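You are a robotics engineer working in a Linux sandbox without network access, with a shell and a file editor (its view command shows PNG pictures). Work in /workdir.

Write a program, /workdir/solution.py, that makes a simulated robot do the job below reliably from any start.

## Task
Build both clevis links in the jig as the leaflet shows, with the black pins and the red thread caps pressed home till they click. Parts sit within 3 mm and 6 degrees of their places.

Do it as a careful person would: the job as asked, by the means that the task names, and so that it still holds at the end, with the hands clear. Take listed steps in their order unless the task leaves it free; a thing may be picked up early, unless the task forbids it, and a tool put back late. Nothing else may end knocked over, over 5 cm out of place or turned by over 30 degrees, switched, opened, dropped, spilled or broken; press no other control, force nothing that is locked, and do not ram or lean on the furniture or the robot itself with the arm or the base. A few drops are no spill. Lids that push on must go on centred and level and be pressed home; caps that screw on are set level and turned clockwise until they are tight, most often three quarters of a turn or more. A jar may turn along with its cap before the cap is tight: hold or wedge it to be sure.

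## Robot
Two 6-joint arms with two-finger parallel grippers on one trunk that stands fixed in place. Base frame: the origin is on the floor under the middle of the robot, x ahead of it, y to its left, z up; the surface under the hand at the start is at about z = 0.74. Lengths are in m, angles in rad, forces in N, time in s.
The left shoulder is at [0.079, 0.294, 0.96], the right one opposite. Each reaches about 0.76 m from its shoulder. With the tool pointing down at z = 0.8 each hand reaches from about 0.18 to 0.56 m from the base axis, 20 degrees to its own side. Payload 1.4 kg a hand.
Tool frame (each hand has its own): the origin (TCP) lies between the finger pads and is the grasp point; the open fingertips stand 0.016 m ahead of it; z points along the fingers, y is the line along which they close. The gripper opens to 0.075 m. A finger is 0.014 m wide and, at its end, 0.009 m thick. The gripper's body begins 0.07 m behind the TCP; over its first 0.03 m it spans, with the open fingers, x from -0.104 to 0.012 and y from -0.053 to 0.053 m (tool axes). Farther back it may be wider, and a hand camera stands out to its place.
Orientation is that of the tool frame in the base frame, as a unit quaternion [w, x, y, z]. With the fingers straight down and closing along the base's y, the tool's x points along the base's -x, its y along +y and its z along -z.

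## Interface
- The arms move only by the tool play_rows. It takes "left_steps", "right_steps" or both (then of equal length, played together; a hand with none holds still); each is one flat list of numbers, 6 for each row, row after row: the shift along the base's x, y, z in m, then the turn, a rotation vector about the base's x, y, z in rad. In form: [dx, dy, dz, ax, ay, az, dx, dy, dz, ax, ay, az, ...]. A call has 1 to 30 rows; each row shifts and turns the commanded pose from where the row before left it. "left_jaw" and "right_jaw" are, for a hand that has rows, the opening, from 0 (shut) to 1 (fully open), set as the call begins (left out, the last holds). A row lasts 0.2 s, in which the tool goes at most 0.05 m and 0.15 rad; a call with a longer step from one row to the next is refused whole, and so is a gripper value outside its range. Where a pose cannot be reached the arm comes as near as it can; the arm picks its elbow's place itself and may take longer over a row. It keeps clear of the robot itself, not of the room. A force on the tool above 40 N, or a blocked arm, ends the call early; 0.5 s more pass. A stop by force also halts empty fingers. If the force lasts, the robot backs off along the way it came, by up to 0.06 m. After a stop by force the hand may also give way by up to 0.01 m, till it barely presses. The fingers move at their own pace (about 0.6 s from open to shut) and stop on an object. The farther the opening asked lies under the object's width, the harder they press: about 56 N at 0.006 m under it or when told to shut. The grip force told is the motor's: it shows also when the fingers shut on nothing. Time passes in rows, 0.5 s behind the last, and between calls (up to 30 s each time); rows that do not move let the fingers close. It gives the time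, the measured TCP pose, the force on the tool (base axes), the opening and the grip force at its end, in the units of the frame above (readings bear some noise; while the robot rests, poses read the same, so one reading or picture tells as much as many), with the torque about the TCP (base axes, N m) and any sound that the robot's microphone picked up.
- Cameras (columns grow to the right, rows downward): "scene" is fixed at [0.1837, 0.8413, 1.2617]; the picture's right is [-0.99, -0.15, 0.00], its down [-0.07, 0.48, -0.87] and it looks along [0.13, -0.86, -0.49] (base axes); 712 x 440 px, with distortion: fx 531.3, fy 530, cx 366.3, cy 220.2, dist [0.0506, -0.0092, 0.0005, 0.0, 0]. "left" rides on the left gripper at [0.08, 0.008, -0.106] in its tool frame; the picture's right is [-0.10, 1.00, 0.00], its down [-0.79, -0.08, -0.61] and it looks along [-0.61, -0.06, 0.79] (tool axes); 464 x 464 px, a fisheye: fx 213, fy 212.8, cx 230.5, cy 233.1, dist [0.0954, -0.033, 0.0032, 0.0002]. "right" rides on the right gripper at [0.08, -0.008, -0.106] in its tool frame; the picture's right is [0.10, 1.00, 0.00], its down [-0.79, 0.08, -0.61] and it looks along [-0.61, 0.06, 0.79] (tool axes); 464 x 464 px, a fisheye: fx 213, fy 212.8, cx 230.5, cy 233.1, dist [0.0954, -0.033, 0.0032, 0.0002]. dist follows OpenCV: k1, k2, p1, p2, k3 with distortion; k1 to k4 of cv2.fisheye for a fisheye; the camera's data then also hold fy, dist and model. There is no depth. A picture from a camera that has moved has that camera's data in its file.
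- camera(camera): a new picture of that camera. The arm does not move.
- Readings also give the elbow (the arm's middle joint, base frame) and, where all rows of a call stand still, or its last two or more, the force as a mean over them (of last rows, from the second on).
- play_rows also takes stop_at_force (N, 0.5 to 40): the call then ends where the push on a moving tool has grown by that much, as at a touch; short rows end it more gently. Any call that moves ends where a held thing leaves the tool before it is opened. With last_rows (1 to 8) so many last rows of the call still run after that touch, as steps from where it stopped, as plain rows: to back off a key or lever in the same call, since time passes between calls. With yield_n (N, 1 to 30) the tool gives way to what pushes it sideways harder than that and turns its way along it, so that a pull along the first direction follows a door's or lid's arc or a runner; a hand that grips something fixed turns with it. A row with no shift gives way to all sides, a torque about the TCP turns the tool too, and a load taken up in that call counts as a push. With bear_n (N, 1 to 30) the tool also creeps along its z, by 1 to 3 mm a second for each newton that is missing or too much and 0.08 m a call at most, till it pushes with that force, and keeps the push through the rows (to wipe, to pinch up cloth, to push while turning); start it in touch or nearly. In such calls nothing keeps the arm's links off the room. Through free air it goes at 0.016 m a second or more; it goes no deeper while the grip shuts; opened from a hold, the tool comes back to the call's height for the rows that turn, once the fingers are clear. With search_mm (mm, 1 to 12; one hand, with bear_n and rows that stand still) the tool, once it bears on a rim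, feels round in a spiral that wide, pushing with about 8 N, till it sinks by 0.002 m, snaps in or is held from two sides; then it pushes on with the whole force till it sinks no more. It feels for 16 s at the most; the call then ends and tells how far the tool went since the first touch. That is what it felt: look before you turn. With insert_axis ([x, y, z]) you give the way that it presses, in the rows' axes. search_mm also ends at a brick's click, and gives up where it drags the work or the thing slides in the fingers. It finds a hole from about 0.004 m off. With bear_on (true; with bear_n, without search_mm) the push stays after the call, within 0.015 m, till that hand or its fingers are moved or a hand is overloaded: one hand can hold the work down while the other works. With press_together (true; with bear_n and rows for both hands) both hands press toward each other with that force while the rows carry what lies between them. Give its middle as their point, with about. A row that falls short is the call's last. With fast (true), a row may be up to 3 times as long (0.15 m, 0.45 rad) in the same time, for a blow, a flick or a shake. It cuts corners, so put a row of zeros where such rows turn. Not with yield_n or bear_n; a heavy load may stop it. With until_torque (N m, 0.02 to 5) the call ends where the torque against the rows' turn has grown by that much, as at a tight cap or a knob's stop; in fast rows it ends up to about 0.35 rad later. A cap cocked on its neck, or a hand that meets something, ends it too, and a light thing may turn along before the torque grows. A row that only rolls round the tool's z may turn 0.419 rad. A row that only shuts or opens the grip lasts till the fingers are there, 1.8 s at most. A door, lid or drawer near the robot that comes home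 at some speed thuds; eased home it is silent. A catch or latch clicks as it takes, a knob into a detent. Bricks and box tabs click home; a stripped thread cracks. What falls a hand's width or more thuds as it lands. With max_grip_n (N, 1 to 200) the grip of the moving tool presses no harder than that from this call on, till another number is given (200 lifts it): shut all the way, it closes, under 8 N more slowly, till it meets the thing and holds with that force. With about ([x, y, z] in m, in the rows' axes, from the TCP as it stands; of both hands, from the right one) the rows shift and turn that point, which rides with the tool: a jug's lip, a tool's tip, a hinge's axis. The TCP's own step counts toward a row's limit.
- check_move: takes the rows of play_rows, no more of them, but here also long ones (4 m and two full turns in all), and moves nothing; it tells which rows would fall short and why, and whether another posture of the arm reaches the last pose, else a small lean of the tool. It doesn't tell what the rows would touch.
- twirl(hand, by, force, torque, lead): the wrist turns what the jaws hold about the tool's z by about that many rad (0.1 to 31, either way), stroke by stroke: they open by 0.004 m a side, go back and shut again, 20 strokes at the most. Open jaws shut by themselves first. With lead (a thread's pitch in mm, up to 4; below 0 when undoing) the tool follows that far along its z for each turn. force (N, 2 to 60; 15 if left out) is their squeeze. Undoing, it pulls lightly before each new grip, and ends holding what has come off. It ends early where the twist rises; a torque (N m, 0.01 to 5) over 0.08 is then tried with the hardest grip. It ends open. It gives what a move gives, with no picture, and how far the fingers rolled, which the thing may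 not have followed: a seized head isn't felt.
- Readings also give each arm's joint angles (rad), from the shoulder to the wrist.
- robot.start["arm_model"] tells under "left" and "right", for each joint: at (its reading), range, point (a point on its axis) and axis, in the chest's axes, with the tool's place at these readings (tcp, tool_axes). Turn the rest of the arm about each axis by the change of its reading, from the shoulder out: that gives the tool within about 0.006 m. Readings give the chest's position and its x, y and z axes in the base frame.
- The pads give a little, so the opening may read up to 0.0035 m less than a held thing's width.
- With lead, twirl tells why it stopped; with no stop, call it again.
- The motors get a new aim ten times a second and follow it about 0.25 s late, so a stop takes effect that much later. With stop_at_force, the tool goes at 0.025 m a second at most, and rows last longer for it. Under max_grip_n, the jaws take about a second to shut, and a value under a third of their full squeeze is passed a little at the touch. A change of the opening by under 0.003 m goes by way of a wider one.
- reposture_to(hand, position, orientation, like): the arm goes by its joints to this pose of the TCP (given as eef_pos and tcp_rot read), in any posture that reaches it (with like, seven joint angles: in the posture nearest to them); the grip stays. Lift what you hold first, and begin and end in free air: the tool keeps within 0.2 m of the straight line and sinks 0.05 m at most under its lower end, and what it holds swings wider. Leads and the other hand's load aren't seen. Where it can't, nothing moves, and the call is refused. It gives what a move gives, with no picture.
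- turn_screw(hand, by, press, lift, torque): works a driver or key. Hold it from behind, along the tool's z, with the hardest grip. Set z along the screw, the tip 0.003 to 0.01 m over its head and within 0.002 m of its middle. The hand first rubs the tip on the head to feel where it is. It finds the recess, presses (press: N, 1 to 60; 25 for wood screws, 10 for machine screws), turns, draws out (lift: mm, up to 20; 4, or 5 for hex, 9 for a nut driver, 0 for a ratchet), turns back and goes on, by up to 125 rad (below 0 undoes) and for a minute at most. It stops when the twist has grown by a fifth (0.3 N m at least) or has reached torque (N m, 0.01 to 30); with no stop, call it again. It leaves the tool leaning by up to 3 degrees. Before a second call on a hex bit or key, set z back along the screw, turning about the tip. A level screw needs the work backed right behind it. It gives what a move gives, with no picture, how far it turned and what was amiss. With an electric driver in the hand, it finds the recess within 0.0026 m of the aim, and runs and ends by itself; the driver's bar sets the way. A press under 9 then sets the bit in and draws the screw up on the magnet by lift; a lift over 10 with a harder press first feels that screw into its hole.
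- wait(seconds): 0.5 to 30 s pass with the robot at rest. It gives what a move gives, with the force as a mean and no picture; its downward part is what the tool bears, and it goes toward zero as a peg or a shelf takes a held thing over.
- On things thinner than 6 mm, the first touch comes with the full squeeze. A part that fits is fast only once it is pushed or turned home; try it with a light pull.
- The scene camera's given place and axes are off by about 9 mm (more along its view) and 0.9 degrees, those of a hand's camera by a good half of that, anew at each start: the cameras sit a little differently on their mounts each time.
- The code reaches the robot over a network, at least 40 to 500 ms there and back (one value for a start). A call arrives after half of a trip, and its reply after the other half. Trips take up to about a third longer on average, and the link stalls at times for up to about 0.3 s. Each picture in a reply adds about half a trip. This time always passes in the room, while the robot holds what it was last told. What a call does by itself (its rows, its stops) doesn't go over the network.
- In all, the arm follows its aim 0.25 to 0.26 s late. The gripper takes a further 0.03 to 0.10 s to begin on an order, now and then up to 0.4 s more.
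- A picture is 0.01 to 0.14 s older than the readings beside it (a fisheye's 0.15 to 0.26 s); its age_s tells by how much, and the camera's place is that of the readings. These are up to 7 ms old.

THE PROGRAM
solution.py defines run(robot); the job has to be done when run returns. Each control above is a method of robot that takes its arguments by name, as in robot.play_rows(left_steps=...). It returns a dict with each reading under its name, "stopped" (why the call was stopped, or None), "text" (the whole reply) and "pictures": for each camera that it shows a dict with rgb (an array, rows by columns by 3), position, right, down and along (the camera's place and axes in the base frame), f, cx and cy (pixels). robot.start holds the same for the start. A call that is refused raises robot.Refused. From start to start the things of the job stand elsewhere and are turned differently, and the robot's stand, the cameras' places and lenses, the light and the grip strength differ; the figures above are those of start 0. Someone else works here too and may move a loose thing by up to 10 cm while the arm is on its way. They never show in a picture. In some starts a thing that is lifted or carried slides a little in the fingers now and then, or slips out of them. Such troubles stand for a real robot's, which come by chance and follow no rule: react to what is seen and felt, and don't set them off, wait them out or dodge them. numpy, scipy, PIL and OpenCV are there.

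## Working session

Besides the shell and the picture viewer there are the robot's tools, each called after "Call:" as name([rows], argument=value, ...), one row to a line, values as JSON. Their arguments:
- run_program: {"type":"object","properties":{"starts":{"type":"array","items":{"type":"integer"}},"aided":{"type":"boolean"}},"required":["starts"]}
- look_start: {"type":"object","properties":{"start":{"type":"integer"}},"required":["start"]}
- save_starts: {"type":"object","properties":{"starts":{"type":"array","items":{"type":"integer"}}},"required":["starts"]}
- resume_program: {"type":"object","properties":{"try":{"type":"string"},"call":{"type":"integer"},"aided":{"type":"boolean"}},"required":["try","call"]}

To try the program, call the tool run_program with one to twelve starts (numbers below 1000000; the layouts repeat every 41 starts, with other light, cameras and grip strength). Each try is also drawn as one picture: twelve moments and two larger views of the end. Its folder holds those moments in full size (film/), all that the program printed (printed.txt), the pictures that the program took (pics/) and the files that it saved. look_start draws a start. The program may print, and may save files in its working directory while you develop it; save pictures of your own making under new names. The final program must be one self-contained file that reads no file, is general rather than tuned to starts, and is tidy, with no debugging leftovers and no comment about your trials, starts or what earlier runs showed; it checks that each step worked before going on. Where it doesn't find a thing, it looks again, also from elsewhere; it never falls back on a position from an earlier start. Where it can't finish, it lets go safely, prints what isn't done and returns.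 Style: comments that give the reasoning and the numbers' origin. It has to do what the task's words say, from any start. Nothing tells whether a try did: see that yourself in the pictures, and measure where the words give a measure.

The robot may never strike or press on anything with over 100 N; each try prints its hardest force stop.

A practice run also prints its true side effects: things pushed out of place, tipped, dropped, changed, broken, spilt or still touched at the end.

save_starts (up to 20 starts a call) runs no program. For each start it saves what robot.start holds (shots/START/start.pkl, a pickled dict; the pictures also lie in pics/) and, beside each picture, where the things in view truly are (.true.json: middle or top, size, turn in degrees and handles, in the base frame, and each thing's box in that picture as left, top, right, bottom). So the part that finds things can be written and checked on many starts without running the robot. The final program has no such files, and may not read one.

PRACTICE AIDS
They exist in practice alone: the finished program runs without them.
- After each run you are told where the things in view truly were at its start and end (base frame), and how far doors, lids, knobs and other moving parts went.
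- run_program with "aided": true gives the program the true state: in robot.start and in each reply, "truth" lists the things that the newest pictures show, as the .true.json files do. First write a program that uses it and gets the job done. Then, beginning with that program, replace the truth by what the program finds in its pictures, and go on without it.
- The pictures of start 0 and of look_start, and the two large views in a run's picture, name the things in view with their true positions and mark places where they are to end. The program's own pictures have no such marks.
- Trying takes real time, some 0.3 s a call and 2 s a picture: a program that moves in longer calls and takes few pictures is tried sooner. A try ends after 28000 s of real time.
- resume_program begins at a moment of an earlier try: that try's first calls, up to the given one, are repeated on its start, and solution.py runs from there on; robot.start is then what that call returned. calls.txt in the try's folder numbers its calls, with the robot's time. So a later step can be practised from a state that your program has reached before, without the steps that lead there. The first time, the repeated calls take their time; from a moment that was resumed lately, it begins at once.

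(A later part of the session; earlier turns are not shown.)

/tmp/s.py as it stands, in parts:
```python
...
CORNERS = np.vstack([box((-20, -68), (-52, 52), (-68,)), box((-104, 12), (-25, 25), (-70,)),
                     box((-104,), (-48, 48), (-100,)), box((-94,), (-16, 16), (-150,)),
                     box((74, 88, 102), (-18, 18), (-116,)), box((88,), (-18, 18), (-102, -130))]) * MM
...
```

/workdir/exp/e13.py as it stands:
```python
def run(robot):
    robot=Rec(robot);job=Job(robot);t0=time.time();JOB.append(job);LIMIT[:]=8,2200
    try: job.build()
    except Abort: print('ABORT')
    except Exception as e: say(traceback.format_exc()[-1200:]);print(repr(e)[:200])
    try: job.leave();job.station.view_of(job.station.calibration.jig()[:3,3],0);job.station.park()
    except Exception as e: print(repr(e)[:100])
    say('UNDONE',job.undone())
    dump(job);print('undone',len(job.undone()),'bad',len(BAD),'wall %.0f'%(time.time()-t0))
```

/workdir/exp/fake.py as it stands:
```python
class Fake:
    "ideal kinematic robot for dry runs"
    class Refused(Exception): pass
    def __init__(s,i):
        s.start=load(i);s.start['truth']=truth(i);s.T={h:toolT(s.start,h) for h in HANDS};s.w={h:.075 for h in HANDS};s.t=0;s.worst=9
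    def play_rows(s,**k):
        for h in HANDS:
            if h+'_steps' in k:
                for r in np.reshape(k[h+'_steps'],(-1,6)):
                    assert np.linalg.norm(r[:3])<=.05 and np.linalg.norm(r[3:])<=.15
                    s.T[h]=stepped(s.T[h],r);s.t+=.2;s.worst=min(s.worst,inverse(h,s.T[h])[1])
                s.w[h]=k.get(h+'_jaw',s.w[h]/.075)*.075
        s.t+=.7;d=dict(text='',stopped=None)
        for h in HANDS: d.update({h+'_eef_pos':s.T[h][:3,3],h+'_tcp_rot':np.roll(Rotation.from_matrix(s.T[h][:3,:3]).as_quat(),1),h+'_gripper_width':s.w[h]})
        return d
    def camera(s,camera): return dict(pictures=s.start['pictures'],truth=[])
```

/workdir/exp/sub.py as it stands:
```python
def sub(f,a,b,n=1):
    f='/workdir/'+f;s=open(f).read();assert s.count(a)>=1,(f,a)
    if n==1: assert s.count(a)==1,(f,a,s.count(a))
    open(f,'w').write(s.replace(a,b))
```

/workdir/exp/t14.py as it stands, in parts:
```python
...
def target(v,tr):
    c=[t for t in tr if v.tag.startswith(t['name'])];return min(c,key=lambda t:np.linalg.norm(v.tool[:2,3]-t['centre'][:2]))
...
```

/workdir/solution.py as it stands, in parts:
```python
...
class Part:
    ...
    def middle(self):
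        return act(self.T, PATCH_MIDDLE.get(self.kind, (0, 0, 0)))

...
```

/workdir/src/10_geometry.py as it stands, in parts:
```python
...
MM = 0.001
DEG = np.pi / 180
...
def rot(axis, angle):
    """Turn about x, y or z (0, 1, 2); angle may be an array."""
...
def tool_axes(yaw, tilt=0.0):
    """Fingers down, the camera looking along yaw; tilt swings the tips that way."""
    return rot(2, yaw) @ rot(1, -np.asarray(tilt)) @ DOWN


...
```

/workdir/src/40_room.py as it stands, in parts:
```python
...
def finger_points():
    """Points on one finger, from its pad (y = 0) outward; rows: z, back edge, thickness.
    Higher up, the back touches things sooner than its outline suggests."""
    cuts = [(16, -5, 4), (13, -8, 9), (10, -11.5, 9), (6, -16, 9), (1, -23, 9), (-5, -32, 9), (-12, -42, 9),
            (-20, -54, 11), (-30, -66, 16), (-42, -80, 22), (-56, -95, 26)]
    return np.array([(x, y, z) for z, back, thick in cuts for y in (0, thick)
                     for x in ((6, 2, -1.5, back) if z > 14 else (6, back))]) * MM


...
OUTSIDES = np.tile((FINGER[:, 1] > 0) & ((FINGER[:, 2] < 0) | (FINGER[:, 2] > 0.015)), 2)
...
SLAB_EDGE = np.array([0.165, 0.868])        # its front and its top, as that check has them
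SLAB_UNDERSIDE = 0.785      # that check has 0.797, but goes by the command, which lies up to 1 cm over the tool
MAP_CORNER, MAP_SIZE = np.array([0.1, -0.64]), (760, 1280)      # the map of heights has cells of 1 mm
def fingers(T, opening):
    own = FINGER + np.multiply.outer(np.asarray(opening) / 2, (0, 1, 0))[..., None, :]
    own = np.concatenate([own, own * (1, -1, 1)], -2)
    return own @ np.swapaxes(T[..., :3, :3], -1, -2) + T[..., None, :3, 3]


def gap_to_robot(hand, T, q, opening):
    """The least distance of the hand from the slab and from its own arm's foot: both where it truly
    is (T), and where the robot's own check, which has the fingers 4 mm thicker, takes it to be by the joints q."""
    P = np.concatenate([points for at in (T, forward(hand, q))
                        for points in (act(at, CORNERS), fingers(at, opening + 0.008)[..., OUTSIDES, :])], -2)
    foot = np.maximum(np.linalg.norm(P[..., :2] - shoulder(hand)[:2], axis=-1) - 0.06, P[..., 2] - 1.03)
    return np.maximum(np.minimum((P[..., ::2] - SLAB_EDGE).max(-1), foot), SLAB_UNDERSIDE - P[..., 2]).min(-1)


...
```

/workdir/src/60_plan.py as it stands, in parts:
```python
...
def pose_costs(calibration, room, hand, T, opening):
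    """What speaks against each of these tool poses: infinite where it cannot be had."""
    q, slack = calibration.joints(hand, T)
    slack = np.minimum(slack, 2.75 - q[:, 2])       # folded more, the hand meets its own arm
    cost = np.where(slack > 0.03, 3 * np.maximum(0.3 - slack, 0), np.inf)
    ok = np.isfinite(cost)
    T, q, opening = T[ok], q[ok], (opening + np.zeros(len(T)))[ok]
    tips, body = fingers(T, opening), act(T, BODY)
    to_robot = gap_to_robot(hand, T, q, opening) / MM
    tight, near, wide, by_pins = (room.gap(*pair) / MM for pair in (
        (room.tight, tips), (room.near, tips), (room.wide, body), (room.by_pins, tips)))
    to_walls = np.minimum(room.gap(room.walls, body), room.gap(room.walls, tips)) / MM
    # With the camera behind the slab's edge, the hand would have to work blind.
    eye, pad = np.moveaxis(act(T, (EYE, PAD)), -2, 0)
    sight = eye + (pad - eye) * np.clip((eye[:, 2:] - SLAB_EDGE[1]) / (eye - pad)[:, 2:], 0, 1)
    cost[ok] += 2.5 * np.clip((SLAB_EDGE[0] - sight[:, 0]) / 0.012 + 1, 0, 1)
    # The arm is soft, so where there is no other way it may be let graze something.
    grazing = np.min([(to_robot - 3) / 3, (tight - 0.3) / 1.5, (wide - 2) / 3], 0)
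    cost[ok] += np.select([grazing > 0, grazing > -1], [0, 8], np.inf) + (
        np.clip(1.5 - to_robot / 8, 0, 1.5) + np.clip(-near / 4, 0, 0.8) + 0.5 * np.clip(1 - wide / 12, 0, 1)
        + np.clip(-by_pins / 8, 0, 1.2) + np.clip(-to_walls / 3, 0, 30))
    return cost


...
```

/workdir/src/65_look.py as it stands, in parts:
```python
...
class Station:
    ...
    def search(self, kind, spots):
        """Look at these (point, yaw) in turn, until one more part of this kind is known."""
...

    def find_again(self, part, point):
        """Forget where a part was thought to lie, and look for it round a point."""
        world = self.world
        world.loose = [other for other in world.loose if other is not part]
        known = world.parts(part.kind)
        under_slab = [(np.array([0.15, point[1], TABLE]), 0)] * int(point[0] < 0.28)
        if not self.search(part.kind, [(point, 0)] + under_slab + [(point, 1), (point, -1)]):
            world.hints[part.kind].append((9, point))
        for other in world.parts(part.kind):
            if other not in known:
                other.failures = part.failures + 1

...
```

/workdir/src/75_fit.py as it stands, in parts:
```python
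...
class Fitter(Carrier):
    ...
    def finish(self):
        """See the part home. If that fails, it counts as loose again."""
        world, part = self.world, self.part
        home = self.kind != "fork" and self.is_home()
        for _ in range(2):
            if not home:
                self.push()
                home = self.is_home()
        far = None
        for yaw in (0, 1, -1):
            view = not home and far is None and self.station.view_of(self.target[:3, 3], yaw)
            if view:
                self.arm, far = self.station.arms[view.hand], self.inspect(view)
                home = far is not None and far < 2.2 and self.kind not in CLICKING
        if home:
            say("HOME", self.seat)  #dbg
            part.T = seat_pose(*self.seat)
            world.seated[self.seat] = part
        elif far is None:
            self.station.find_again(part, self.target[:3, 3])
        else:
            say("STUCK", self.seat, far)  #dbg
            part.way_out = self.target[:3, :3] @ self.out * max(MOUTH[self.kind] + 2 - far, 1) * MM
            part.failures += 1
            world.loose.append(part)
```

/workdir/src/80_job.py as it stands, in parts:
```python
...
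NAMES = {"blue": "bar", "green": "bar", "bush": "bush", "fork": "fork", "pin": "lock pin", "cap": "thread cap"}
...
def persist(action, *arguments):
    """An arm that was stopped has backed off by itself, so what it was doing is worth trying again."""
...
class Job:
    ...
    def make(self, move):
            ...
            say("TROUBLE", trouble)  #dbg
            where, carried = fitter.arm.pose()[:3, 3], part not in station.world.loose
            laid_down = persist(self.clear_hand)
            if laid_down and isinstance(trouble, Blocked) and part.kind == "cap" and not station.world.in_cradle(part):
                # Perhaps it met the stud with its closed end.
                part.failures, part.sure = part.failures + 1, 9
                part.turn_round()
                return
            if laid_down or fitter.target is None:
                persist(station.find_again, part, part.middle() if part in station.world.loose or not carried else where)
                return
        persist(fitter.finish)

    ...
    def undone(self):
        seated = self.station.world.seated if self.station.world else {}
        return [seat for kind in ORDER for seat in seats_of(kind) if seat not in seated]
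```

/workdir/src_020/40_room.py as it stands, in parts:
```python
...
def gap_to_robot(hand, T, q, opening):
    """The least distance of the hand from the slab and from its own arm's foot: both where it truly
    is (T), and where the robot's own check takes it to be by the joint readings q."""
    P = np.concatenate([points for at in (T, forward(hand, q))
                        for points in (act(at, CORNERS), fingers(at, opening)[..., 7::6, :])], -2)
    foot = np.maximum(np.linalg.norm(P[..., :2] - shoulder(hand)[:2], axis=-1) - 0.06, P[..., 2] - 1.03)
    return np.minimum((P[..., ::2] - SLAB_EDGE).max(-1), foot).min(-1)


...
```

```bash
cd /workdir; export OMP_NUM_THREADS=1; cat > exp/t65.py <<'E'
exec(open('/workdir/dev.py').read())
cases=[]
for l in open('runs/021_start25/out.txt'):
    w=l.split();yaw,roll,tilt=map(int,w[2].split('/'))
    if float(w[1])<.2: cases.append((float(w[0]),.757,rot(2,yaw*DEG)@rot(0,roll*DEG)@tool_axes(0,tilt*DEG),float(w[4])-.0012,w[2]))
for f in glob.glob('runs/011*/out.txt'):
    for l in open(f):
        jaw,y,z,yaw,tilt,lean,x,why=eval(l)
        if y==.1 and 'body' in why and z<.83: cases.append((jaw,z,rot(1,lean*DEG)@tool_axes(yaw*DEG,tilt*DEG),x-.0012,f'{yaw}/L{lean}/{tilt}@{z}'))
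def xmin(pts,jaw,z,R,under):
    P=np.vstack([pts(jaw),CORNERS])@R.T;ok=(P[:,2]+z>under)&(P[:,2]+z<.868);return .165-P[ok,0].min()
def dense(cuts):
    c=np.array(cuts,float);zs=np.arange(16,-69,-1.);b=np.interp(-zs,-c[:,0],c[:,1]);t=np.interp(-zs,-c[:,0],c[:,2])
    def pts(jaw):
        P=np.vstack([np.c_[6+(b-6)*u,t+jaw/MM/2,zs] for u in np.linspace(0,1,8)])*MM;return np.vstack([P,P*(1,-1,1)])
    return pts
base=[(16,-5,4),(13,-8,9),(10,-11.5,9),(6,-16,9),(1,-23,9),(-5,-32,9)]
for name,up in dict(old=[(-12,-42,9),(-20,-54,11),(-30,-66,16),(-42,-80,22),(-56,-95,26)],a=[(-12,-42,11),(-21,-57,21),(-56,-95,22)],b=[(-12,-42,11),(-21,-57,17),(-30,-66,21),(-56,-95,22)],c=[(-12,-42,11),(-21,-57,17),(-30,-66,22),(-42,-66,25),(-56,-70,25)]).items():
  for under in (.79,.797):
    e=np.array([(xmin(dense(base+up),j,z,R,under)-x)/MM for j,z,R,x,_ in cases]);print(name,under,'rms %.1f'%np.sqrt((e**2).mean()),e.round().astype(int).tolist())
print([c[-1] for c in cases[28:]])
E
python3 exp/t65.py | sed 's/, / /g'
```

```text
old 0.79 rms 3.1 [1 2 2 3 3 1 1 -5 -3 4 -5 3 -3 -3 1 2 2 3 1 2 2 -3 -2 -2 -1 -2 0 0 3 3 2 3 3 3 0 5 2 3 3 5 5 3 2 4 3 3 1 3 3 4 3 2 1 2 10 -2 -2 2]
old 0.797 rms 3.4 [0 -1 -3 -4 0 -2 -2 -6 -7 -4 -6 -4 -4 -4 0 -1 -3 -4 -2 0 0 -3 -3 -6 -2 -4 -2 -2 3 3 2 3 3 3 0 5 2 3 3 5 5 3 2 4 3 3 1 3 3 4 3 2 -3 0 10 -2 -2 2]
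a 0.79 rms 3.4 [1 2 2 3 4 2 2 2 -1 4 1 3 2 2 1 2 2 3 2 3 3 3 6 5 7 6 6 6 -1 3 0 3 3 0 0 5 0 3 3 5 5 3 0 4 3 1 -1 1 1 4 3 2 1 2 10 -2 -2 2]
a 0.797 rms 2.8 [0 -1 -3 -4 -1 -2 -2 2 -1 -4 1 -1 2 2 0 -1 -3 -4 -3 -1 -1 0 1 1 3 3 2 2 -1 3 0 3 3 0 0 5 0 3 3 5 5 3 0 4 3 1 -1 1 1 4 3 2 -3 0 10 -2 -2 2]
b 0.79 rms 2.9 [1 2 2 3 4 1 1 -2 -3 4 -2 3 0 0 1 2 2 3 2 3 3 1 2 3 3 3 4 4 -1 3 0 3 3 0 0 5 0 3 3 5 5 3 0 4 3 1 -1 1 1 4 3 2 1 2 10 -2 -2 2]
b 0.797 rms 2.8 [0 -1 -3 -4 -1 -2 -2 -2 -4 -4 -2 -1 -1 -1 0 -1 -3 -4 -3 -1 -1 0 1 0 2 1 2 2 -1 3 0 3 3 0 0 5 0 3 3 5 5 3 0 4 3 1 -1 1 1 4 3 2 -3 0 10 -2 -2 2]
c 0.79 rms 3.1 [1 2 2 3 4 3 3 -1 -3 4 -2 3 0 0 1 2 2 3 2 4 4 2 3 3 3 3 4 4 2 3 2 3 3 2 0 5 4 3 3 5 5 3 0 4 3 2 0 2 2 4 3 2 1 2 10 -2 -2 2]
c 0.797 rms 2.8 [0 -1 -3 -4 0 -1 -1 -1 -4 -4 -2 -1 -1 -1 0 -1 -3 -4 -2 1 1 1 2 0 3 2 2 2 2 3 2 3 3 2 0 5 4 3 3 5 5 3 0 4 3 2 0 2 2 4 3 2 -3 0 10 -2 -2 2]
['-90/L0/0@0.77' '0/L0/0@0.77' '-45/L0/0@0.77' '-90/L0/0@0.77' '0/L0/0@0.77' '-45/L0/0@0.77' '-90/L0/0@0.755' '-90/L0/0@0.79' '-90/L0/0@0.82' '-90/L0/-30@0.77' '-90/L0/-15@0.77' '-90/L0/15@0.77' '-90/L0/30@0.77' '-90/L0/45@0.77' '-120/L0/0@0.77' '-105/L0/0@0.77' '-75/L0/0@0.77' '-60/L0/0@0.77' '-30/L0/0@0.77' '30/L0/0@0.77' '60/L0/0@0.77' '-90/L5/0@0.77' '-90/L10/0@0.77' '-90/L20/0@0.77' '0/L0/-30@0.77' '0/L0/-15@0.77' '0/L0/15@0.77' '0/L0/30@0.77' '0/L0/45@0.77' '0/L0/0@0.82']
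```

```bash
cd /workdir; export OMP_NUM_THREADS=1; cat > /tmp/p4.py <<'E'
exec(open('/workdir/exp/sub.py').read())
sub('src/40_room.py','''    is (T), and where the robot's own check, which has the fingers 4 mm thicker, takes it to be by the joints q."""''','''    is (T), and where the robot's own check takes it to be by the joint readings q."""''')
sub('src/40_room.py','fingers(at, opening + 0.008)[..., OUTSIDES, :]','fingers(at, opening)[..., OUTSIDES, :]')
sub('src/40_room.py','''(-12, -42, 9),
            (-20, -54, 11), (-30, -66, 16), (-42, -80, 22), (-56, -95, 26)]''','''(-12, -42, 11),
            (-21, -57, 17), (-30, -66, 21), (-42, -80, 22), (-56, -95, 22)]''')
sub('src/40_room.py','SLAB_UNDERSIDE = 0.785      # that check has 0.797, but goes by the command, which lies up to 1 cm over the tool','SLAB_UNDERSIDE = 0.788      # that check has 0.795, but goes by the command, which lies somewhat over the tool')
sub('src/60_plan.py','(to_robot - 3) / 3','(to_robot - 2) / 5')
E
python3 /tmp/p4.py; (python3 exp/t22.py 0 11 14 > /tmp/a & python3 exp/t22.py 27 38 25 > /tmp/b; wait); cat /tmp/a /tmp/b | cut -c1-150
```

```text
load 2.661191940307617 {'blue': 546, 'green': 540, 'bush': 48, 'fork': 866, 'pin': 67, 'cap': 414}
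0 jig [0.24 0.1 ] 18 moves 24s
    greeng+0 l 5.2 w18 0.43,0.27 45/-1/0>30/0/0 via 0.41,0.19,0.744
    forkg+1 l 2.0 w70 0.33,0.35 38/1/-25>0/0/-25
11 jig [0.24 0.05] 19 moves 19s
    greeng+0 l 5.8 w18 0.49,0.10 -98/-1/0>60/0/0 via 0.42,0.26,0.744
    greeng+0 l 3.8 w25 0.42,0.26 35/0/-15>65/0/-15
14 jig [0.24 0.05] 20 moves 31s
    greeng+0 l 4.9 w18 0.46,0.06 -100/0/0>0/0/0 via 0.40,0.22,0.744
    forkg+1 l 2.0 w70 0.28,0.36 -36/0/-25>0/0/-25
    forkg-1 l 17.0 w24 0.19,0.31 -60/1/-25>90/0/-25 via 0.38,0.22,0.752
load 2.7300782203674316 {'blue': 546, 'green': 540, 'bush': 48, 'fork': 866, 'pin': 67, 'cap': 414}
27 jig [0.24 0.1 ] 18 moves 14s
    forkg+1 l 2.7 w70 0.20,0.28 10/0/-25>0/0/-25
38 jig [0.24 0.05] 18 moves 13s
    forkg+1 l 2.0 w70 0.26,0.24 0/0/-25>0/0/-25
    forkb+1 l 3.0 w70 0.18,0.27 12/0/-34>0/0/-35
25 jig [0.24 0.05] 18 moves 16s
    greeng+0 l 4.1 w25 0.40,0.37 49/-5/2>-55/-7/0
    pinb+1 r 4.0 w17 0.22,-0.10 -50/0/0>110/0/0 via 0.45,0.00,0.761
```

```bash
cd /workdir; export OMP_NUM_THREADS=1; cat > /tmp/p5.py <<'E'
exec(open('/workdir/exp/sub.py').read())
sub('src/65_look.py','''    def find_again(self, part, point):
        """Forget where a part was thought to lie, and look for it round a point."""''','''    def find_again(self, part, point, start=None):
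        """Forget where a part was thought to lie, and look for it round a point, or on its way there from start."""''')
sub('src/65_look.py','''        if not self.search(part.kind, [(point, 0)] + under_slab + [(point, 1), (point, -1)]):''','''        way = [] if start is None else np.linspace(point, start, int(np.linalg.norm(start - point) / 0.17) + 2)[1:]
        if not self.search(part.kind, [(point, 0)] + [(spot, 0) for spot in way] + under_slab + [(point, 1), (point, -1)]):''')
sub('src/80_job.py','''            if laid_down or fitter.target is None:
                persist(station.find_again, part, part.middle() if part in station.world.loose or not carried else where)
                return
''','''            if laid_down or not carried:
                persist(station.find_again, part, part.middle())
                return
            if fitter.target is None:
                persist(station.find_again, part, where, part.middle())
                return
''')
sub('src/75_fit.py','''            self.station.find_again(part, self.target[:3, 3])''','''            self.station.find_again(part, self.target[:3, 3], self.picked_at[:3, 3])''')
E
python3 /tmp/p5.py
cat > src/90_run.py <<'E'


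def run(robot):
    job = Job(robot)
    for step in (job.build, job.leave):
        try:
            step()
        except Trouble as trouble:
            print(f"Gave up: {trouble}.")
    for kind, nest, _ in job.undone():
        print(f"Not done: a {NAMES[kind]} of the {nest} link is not in its place.")
E
cat > final.sh <<'E'
#!/bin/bash
# the program as handed in: src without the #dbg lines
cd /workdir; cat src/[1-9]*.py | grep -v '#dbg$' > solution.py; python3 -m py_compile solution.py; python3 -m pyflakes solution.py 2>/dev/null; wc -l solution.py
E
chmod +x final.sh; sed -i 's/LIMIT\[:\]=8,2200/LIMIT[:]=7,2100/' exp/e13.py; ./build.sh exp/e13.py; head -20 exp/mock.py | cut -c1-200; timeout 500 python3 exp/mock.py 14 0.2 2>&1 | tail -5 | cut -c1-200; df -h /workdir | tail -1; du -sh runs
```

```text
exec(open('/workdir/dev.py').read());exec(open('/workdir/exp/fake.py').read());exec(open('/workdir/exp/rec.py').read().split('REC=')[0])
st=int(sys.argv[1]);P=float(sys.argv[2]);rng=np.random.default_rng(st);CNT={}
def say(*a):
    CNT[a[0].split()[0]]=CNT.get(a[0].split()[0],0)+1
    if len(sys.argv)>3 and a[0] in('MOVE','PUSH','TROUBLE','NO MOVE','STUCK','TROUBLE again'): print(*a)
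class F(Fake):
    def play_rows(s,**k):
        d=super().play_rows(**k);f=job.fitter
        for h in HANDS:
            if k.get(h+'_jaw')==0 and f and sys._getframe(3).f_code.co_name=='pick': s.w[h]=d[h+'_gripper_width']=f.move.width-.001
        if sys._getframe(3).f_code.co_name=='press' and rng.random()<.5-4*P: d['heard']='snap'
        if rng.random()<P: d['stopped']='mock'
        return d
r=F(st);job=Job(r);W=pickle.load(open(f'/workdir/exp/world_{st}.pkl','rb')) if os.path.exists(f'/workdir/exp/world_{st}.pkl') else pickle.load(open('/workdir/exp/worlds.pkl','rb'))[st];W.hints={k:[] f
W.loose=[Part(p.kind,p.T) for p in W.loose];TRUE=list(W.loose)
S.look_round=lambda:S.park()
def fit(view,shape,T,cov,screens=(),trials=0): return Fit(T,cov,.9 if rng.random()>10*P else .1,300,.8)
def notice(views,window=None,dropped=None):
    for p in TRUE:
        if p not in W.loose and p not in W.seated.values() and not(job.fitter.load and job.fitter.part is p): W.loose.append(p)
Trouble with a bar: the left arm was stopped: mock
Trouble with a bar: the left arm was stopped: mock
Trouble with a bar: the right arm was stopped: mock
Trouble with a bar: the left arm was stopped: mock
14 undone [('blue', 'blue', 0), ('green', 'green', 0), ('bush', 'blue', 1), ('bush', 'blue', -1), ('bush', 'green', 1), ('bush', 'green', -1), ('fork', 'blue', 1), ('fork', 'blue', -1), ('fork', 'gree
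/dev/vda        252G  2.6G   79G   4% /
946M	runs
```

```bash
cd /workdir && ls && wc -l src/*.py && cat build.sh final.sh && cat exp/e13.py && ls runs | tail -20
```

```text
__pycache__
build.sh
dev.py
exp
final.sh
lb
lg
pics
plot.py
runs
shots
solution.py
src
src_014
src_017
src_018
src_019
src_020
start0
tl.py
v
   155 src/10_geometry.py
   278 src/20_vision.py
   116 src/30_models.py
   110 src/35_calibration.py
    72 src/40_room.py
   197 src/45_arm.py
   136 src/50_scene.py
   333 src/55_find.py
   291 src/60_plan.py
   139 src/65_look.py
   176 src/70_skills.py
   312 src/75_fit.py
   138 src/80_job.py
    11 src/90_run.py
  2464 total
#!/bin/bash
# build.sh exp/eN.py : src + recorder + experiment
cd /workdir; cat src/[1-8]*.py exp/rec.py "$@" > solution.py; python3 -m py_compile solution.py
#!/bin/bash
# the program as handed in: src without the #dbg lines
cd /workdir; cat src/[1-9]*.py | grep -v '#dbg$' > solution.py; python3 -m py_compile solution.py; python3 -m pyflakes solution.py 2>/dev/null; wc -l solution.py
def run(robot):
    robot=Rec(robot);job=Job(robot);t0=time.time();JOB.append(job);LIMIT[:]=7,2100
    try: job.build()
    except Abort: print('ABORT')
    except Exception as e: say(traceback.format_exc()[-1200:]);print(repr(e)[:200])
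    try: job.leave();job.station.view_of(job.station.calibration.jig()[:3,3],0);job.station.park()
    except Exception as e: print(repr(e)[:100])
    say('UNDONE',job.undone())
    dump(job);print('undone',len(job.undone()),'bad',len(BAD),'wall %.0f'%(time.time()-t0))
018_start4
018_start7
018_start8
019_start11
019_start12
019_start14
019_start16
019_start19
019_start20
019_start3
019_start7
020_start0
020_start11
020_start14
020_start18
020_start25
020_start27
020_start34
020_start38
021_start25
```

```bash
cd /workdir && export OMP_NUM_THREADS=1 && cat exp/mock.py | head -80; (timeout 500 python3 exp/mock.py 14 0.01 2>&1 | tail -25) & (timeout 500 python3 exp/mock.py 25 0 2>&1 | tail -25 > /tmp/m25.txt) ; wait; echo ------; cat /tmp/m25.txt
```

```text
exec(open('/workdir/dev.py').read());exec(open('/workdir/exp/fake.py').read());exec(open('/workdir/exp/rec.py').read().split('REC=')[0])
st=int(sys.argv[1]);P=float(sys.argv[2]);rng=np.random.default_rng(st);CNT={}
def say(*a):
    CNT[a[0].split()[0]]=CNT.get(a[0].split()[0],0)+1
    if len(sys.argv)>3 and a[0] in('MOVE','PUSH','TROUBLE','NO MOVE','STUCK','TROUBLE again'): print(*a)
class F(Fake):
    def play_rows(s,**k):
        d=super().play_rows(**k);f=job.fitter
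        for h in HANDS:
            if k.get(h+'_jaw')==0 and f and sys._getframe(3).f_code.co_name=='pick': s.w[h]=d[h+'_gripper_width']=f.move.width-.001
        if sys._getframe(3).f_code.co_name=='press' and rng.random()<.5-4*P: d['heard']='snap'
        if rng.random()<P: d['stopped']='mock'
        return d
r=F(st);job=Job(r);W=pickle.load(open(f'/workdir/exp/world_{st}.pkl','rb')) if os.path.exists(f'/workdir/exp/world_{st}.pkl') else pickle.load(open('/workdir/exp/worlds.pkl','rb'))[st];W.hints={k:[] for k in SHAPES};S=job.station;S.world=W;S.calibration.__dict__.update(W.calibration.__dict__);W.calibration=S.calibration
W.loose=[Part(p.kind,p.T) for p in W.loose];TRUE=list(W.loose)
S.look_round=lambda:S.park()
def fit(view,shape,T,cov,screens=(),trials=0): return Fit(T,cov,.9 if rng.random()>10*P else .1,300,.8)
def notice(views,window=None,dropped=None):
    for p in TRUE:
        if p not in W.loose and p not in W.seated.values() and not(job.fitter.load and job.fitter.part is p): W.loose.append(p)
    for p in W.loose: p.seen_in=views[0]
W.notice=notice
t0=time.time();job.build();job.leave();print(st,'undone',job.undone(),'sim %.0f cpu %.0f'%(r.t,time.time()-t0),CNT)
14 undone [] sim 1098 cpu 67 {'MOVE': 27, 'lookout': 27, 'first': 27, 'hover': 48, 'settle': 60, 'width': 20, 'held': 71, 'jig': 68, 'line_up': 19, 'advance': 36, 'press': 22, 'SEATED': 16, 'HOME': 18, 'SLID?': 8, 'base': 56, 'GAUGE': 12, 'REGRIP': 4, 'TROUBLE': 12, 'PUSH': 8, 'search': 5, 'felt': 6, 'REPLAN': 3}
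------
25 undone [('pin', 'blue', -1), ('cap', 'blue', -1)] sim 1298 cpu 61 {'MOVE': 17, 'lookout': 17, 'first': 17, 'hover': 34, 'settle': 51, 'width': 17, 'held': 60, 'jig': 57, 'line_up': 17, 'advance': 32, 'press': 14, 'SEATED': 14, 'HOME': 16, 'base': 42, 'GAUGE': 10, 'REGRIP': 4, 'TROUBLE': 4, 'PUSH': 4, 'felt': 4, 'NO': 6, 'search': 144}
```

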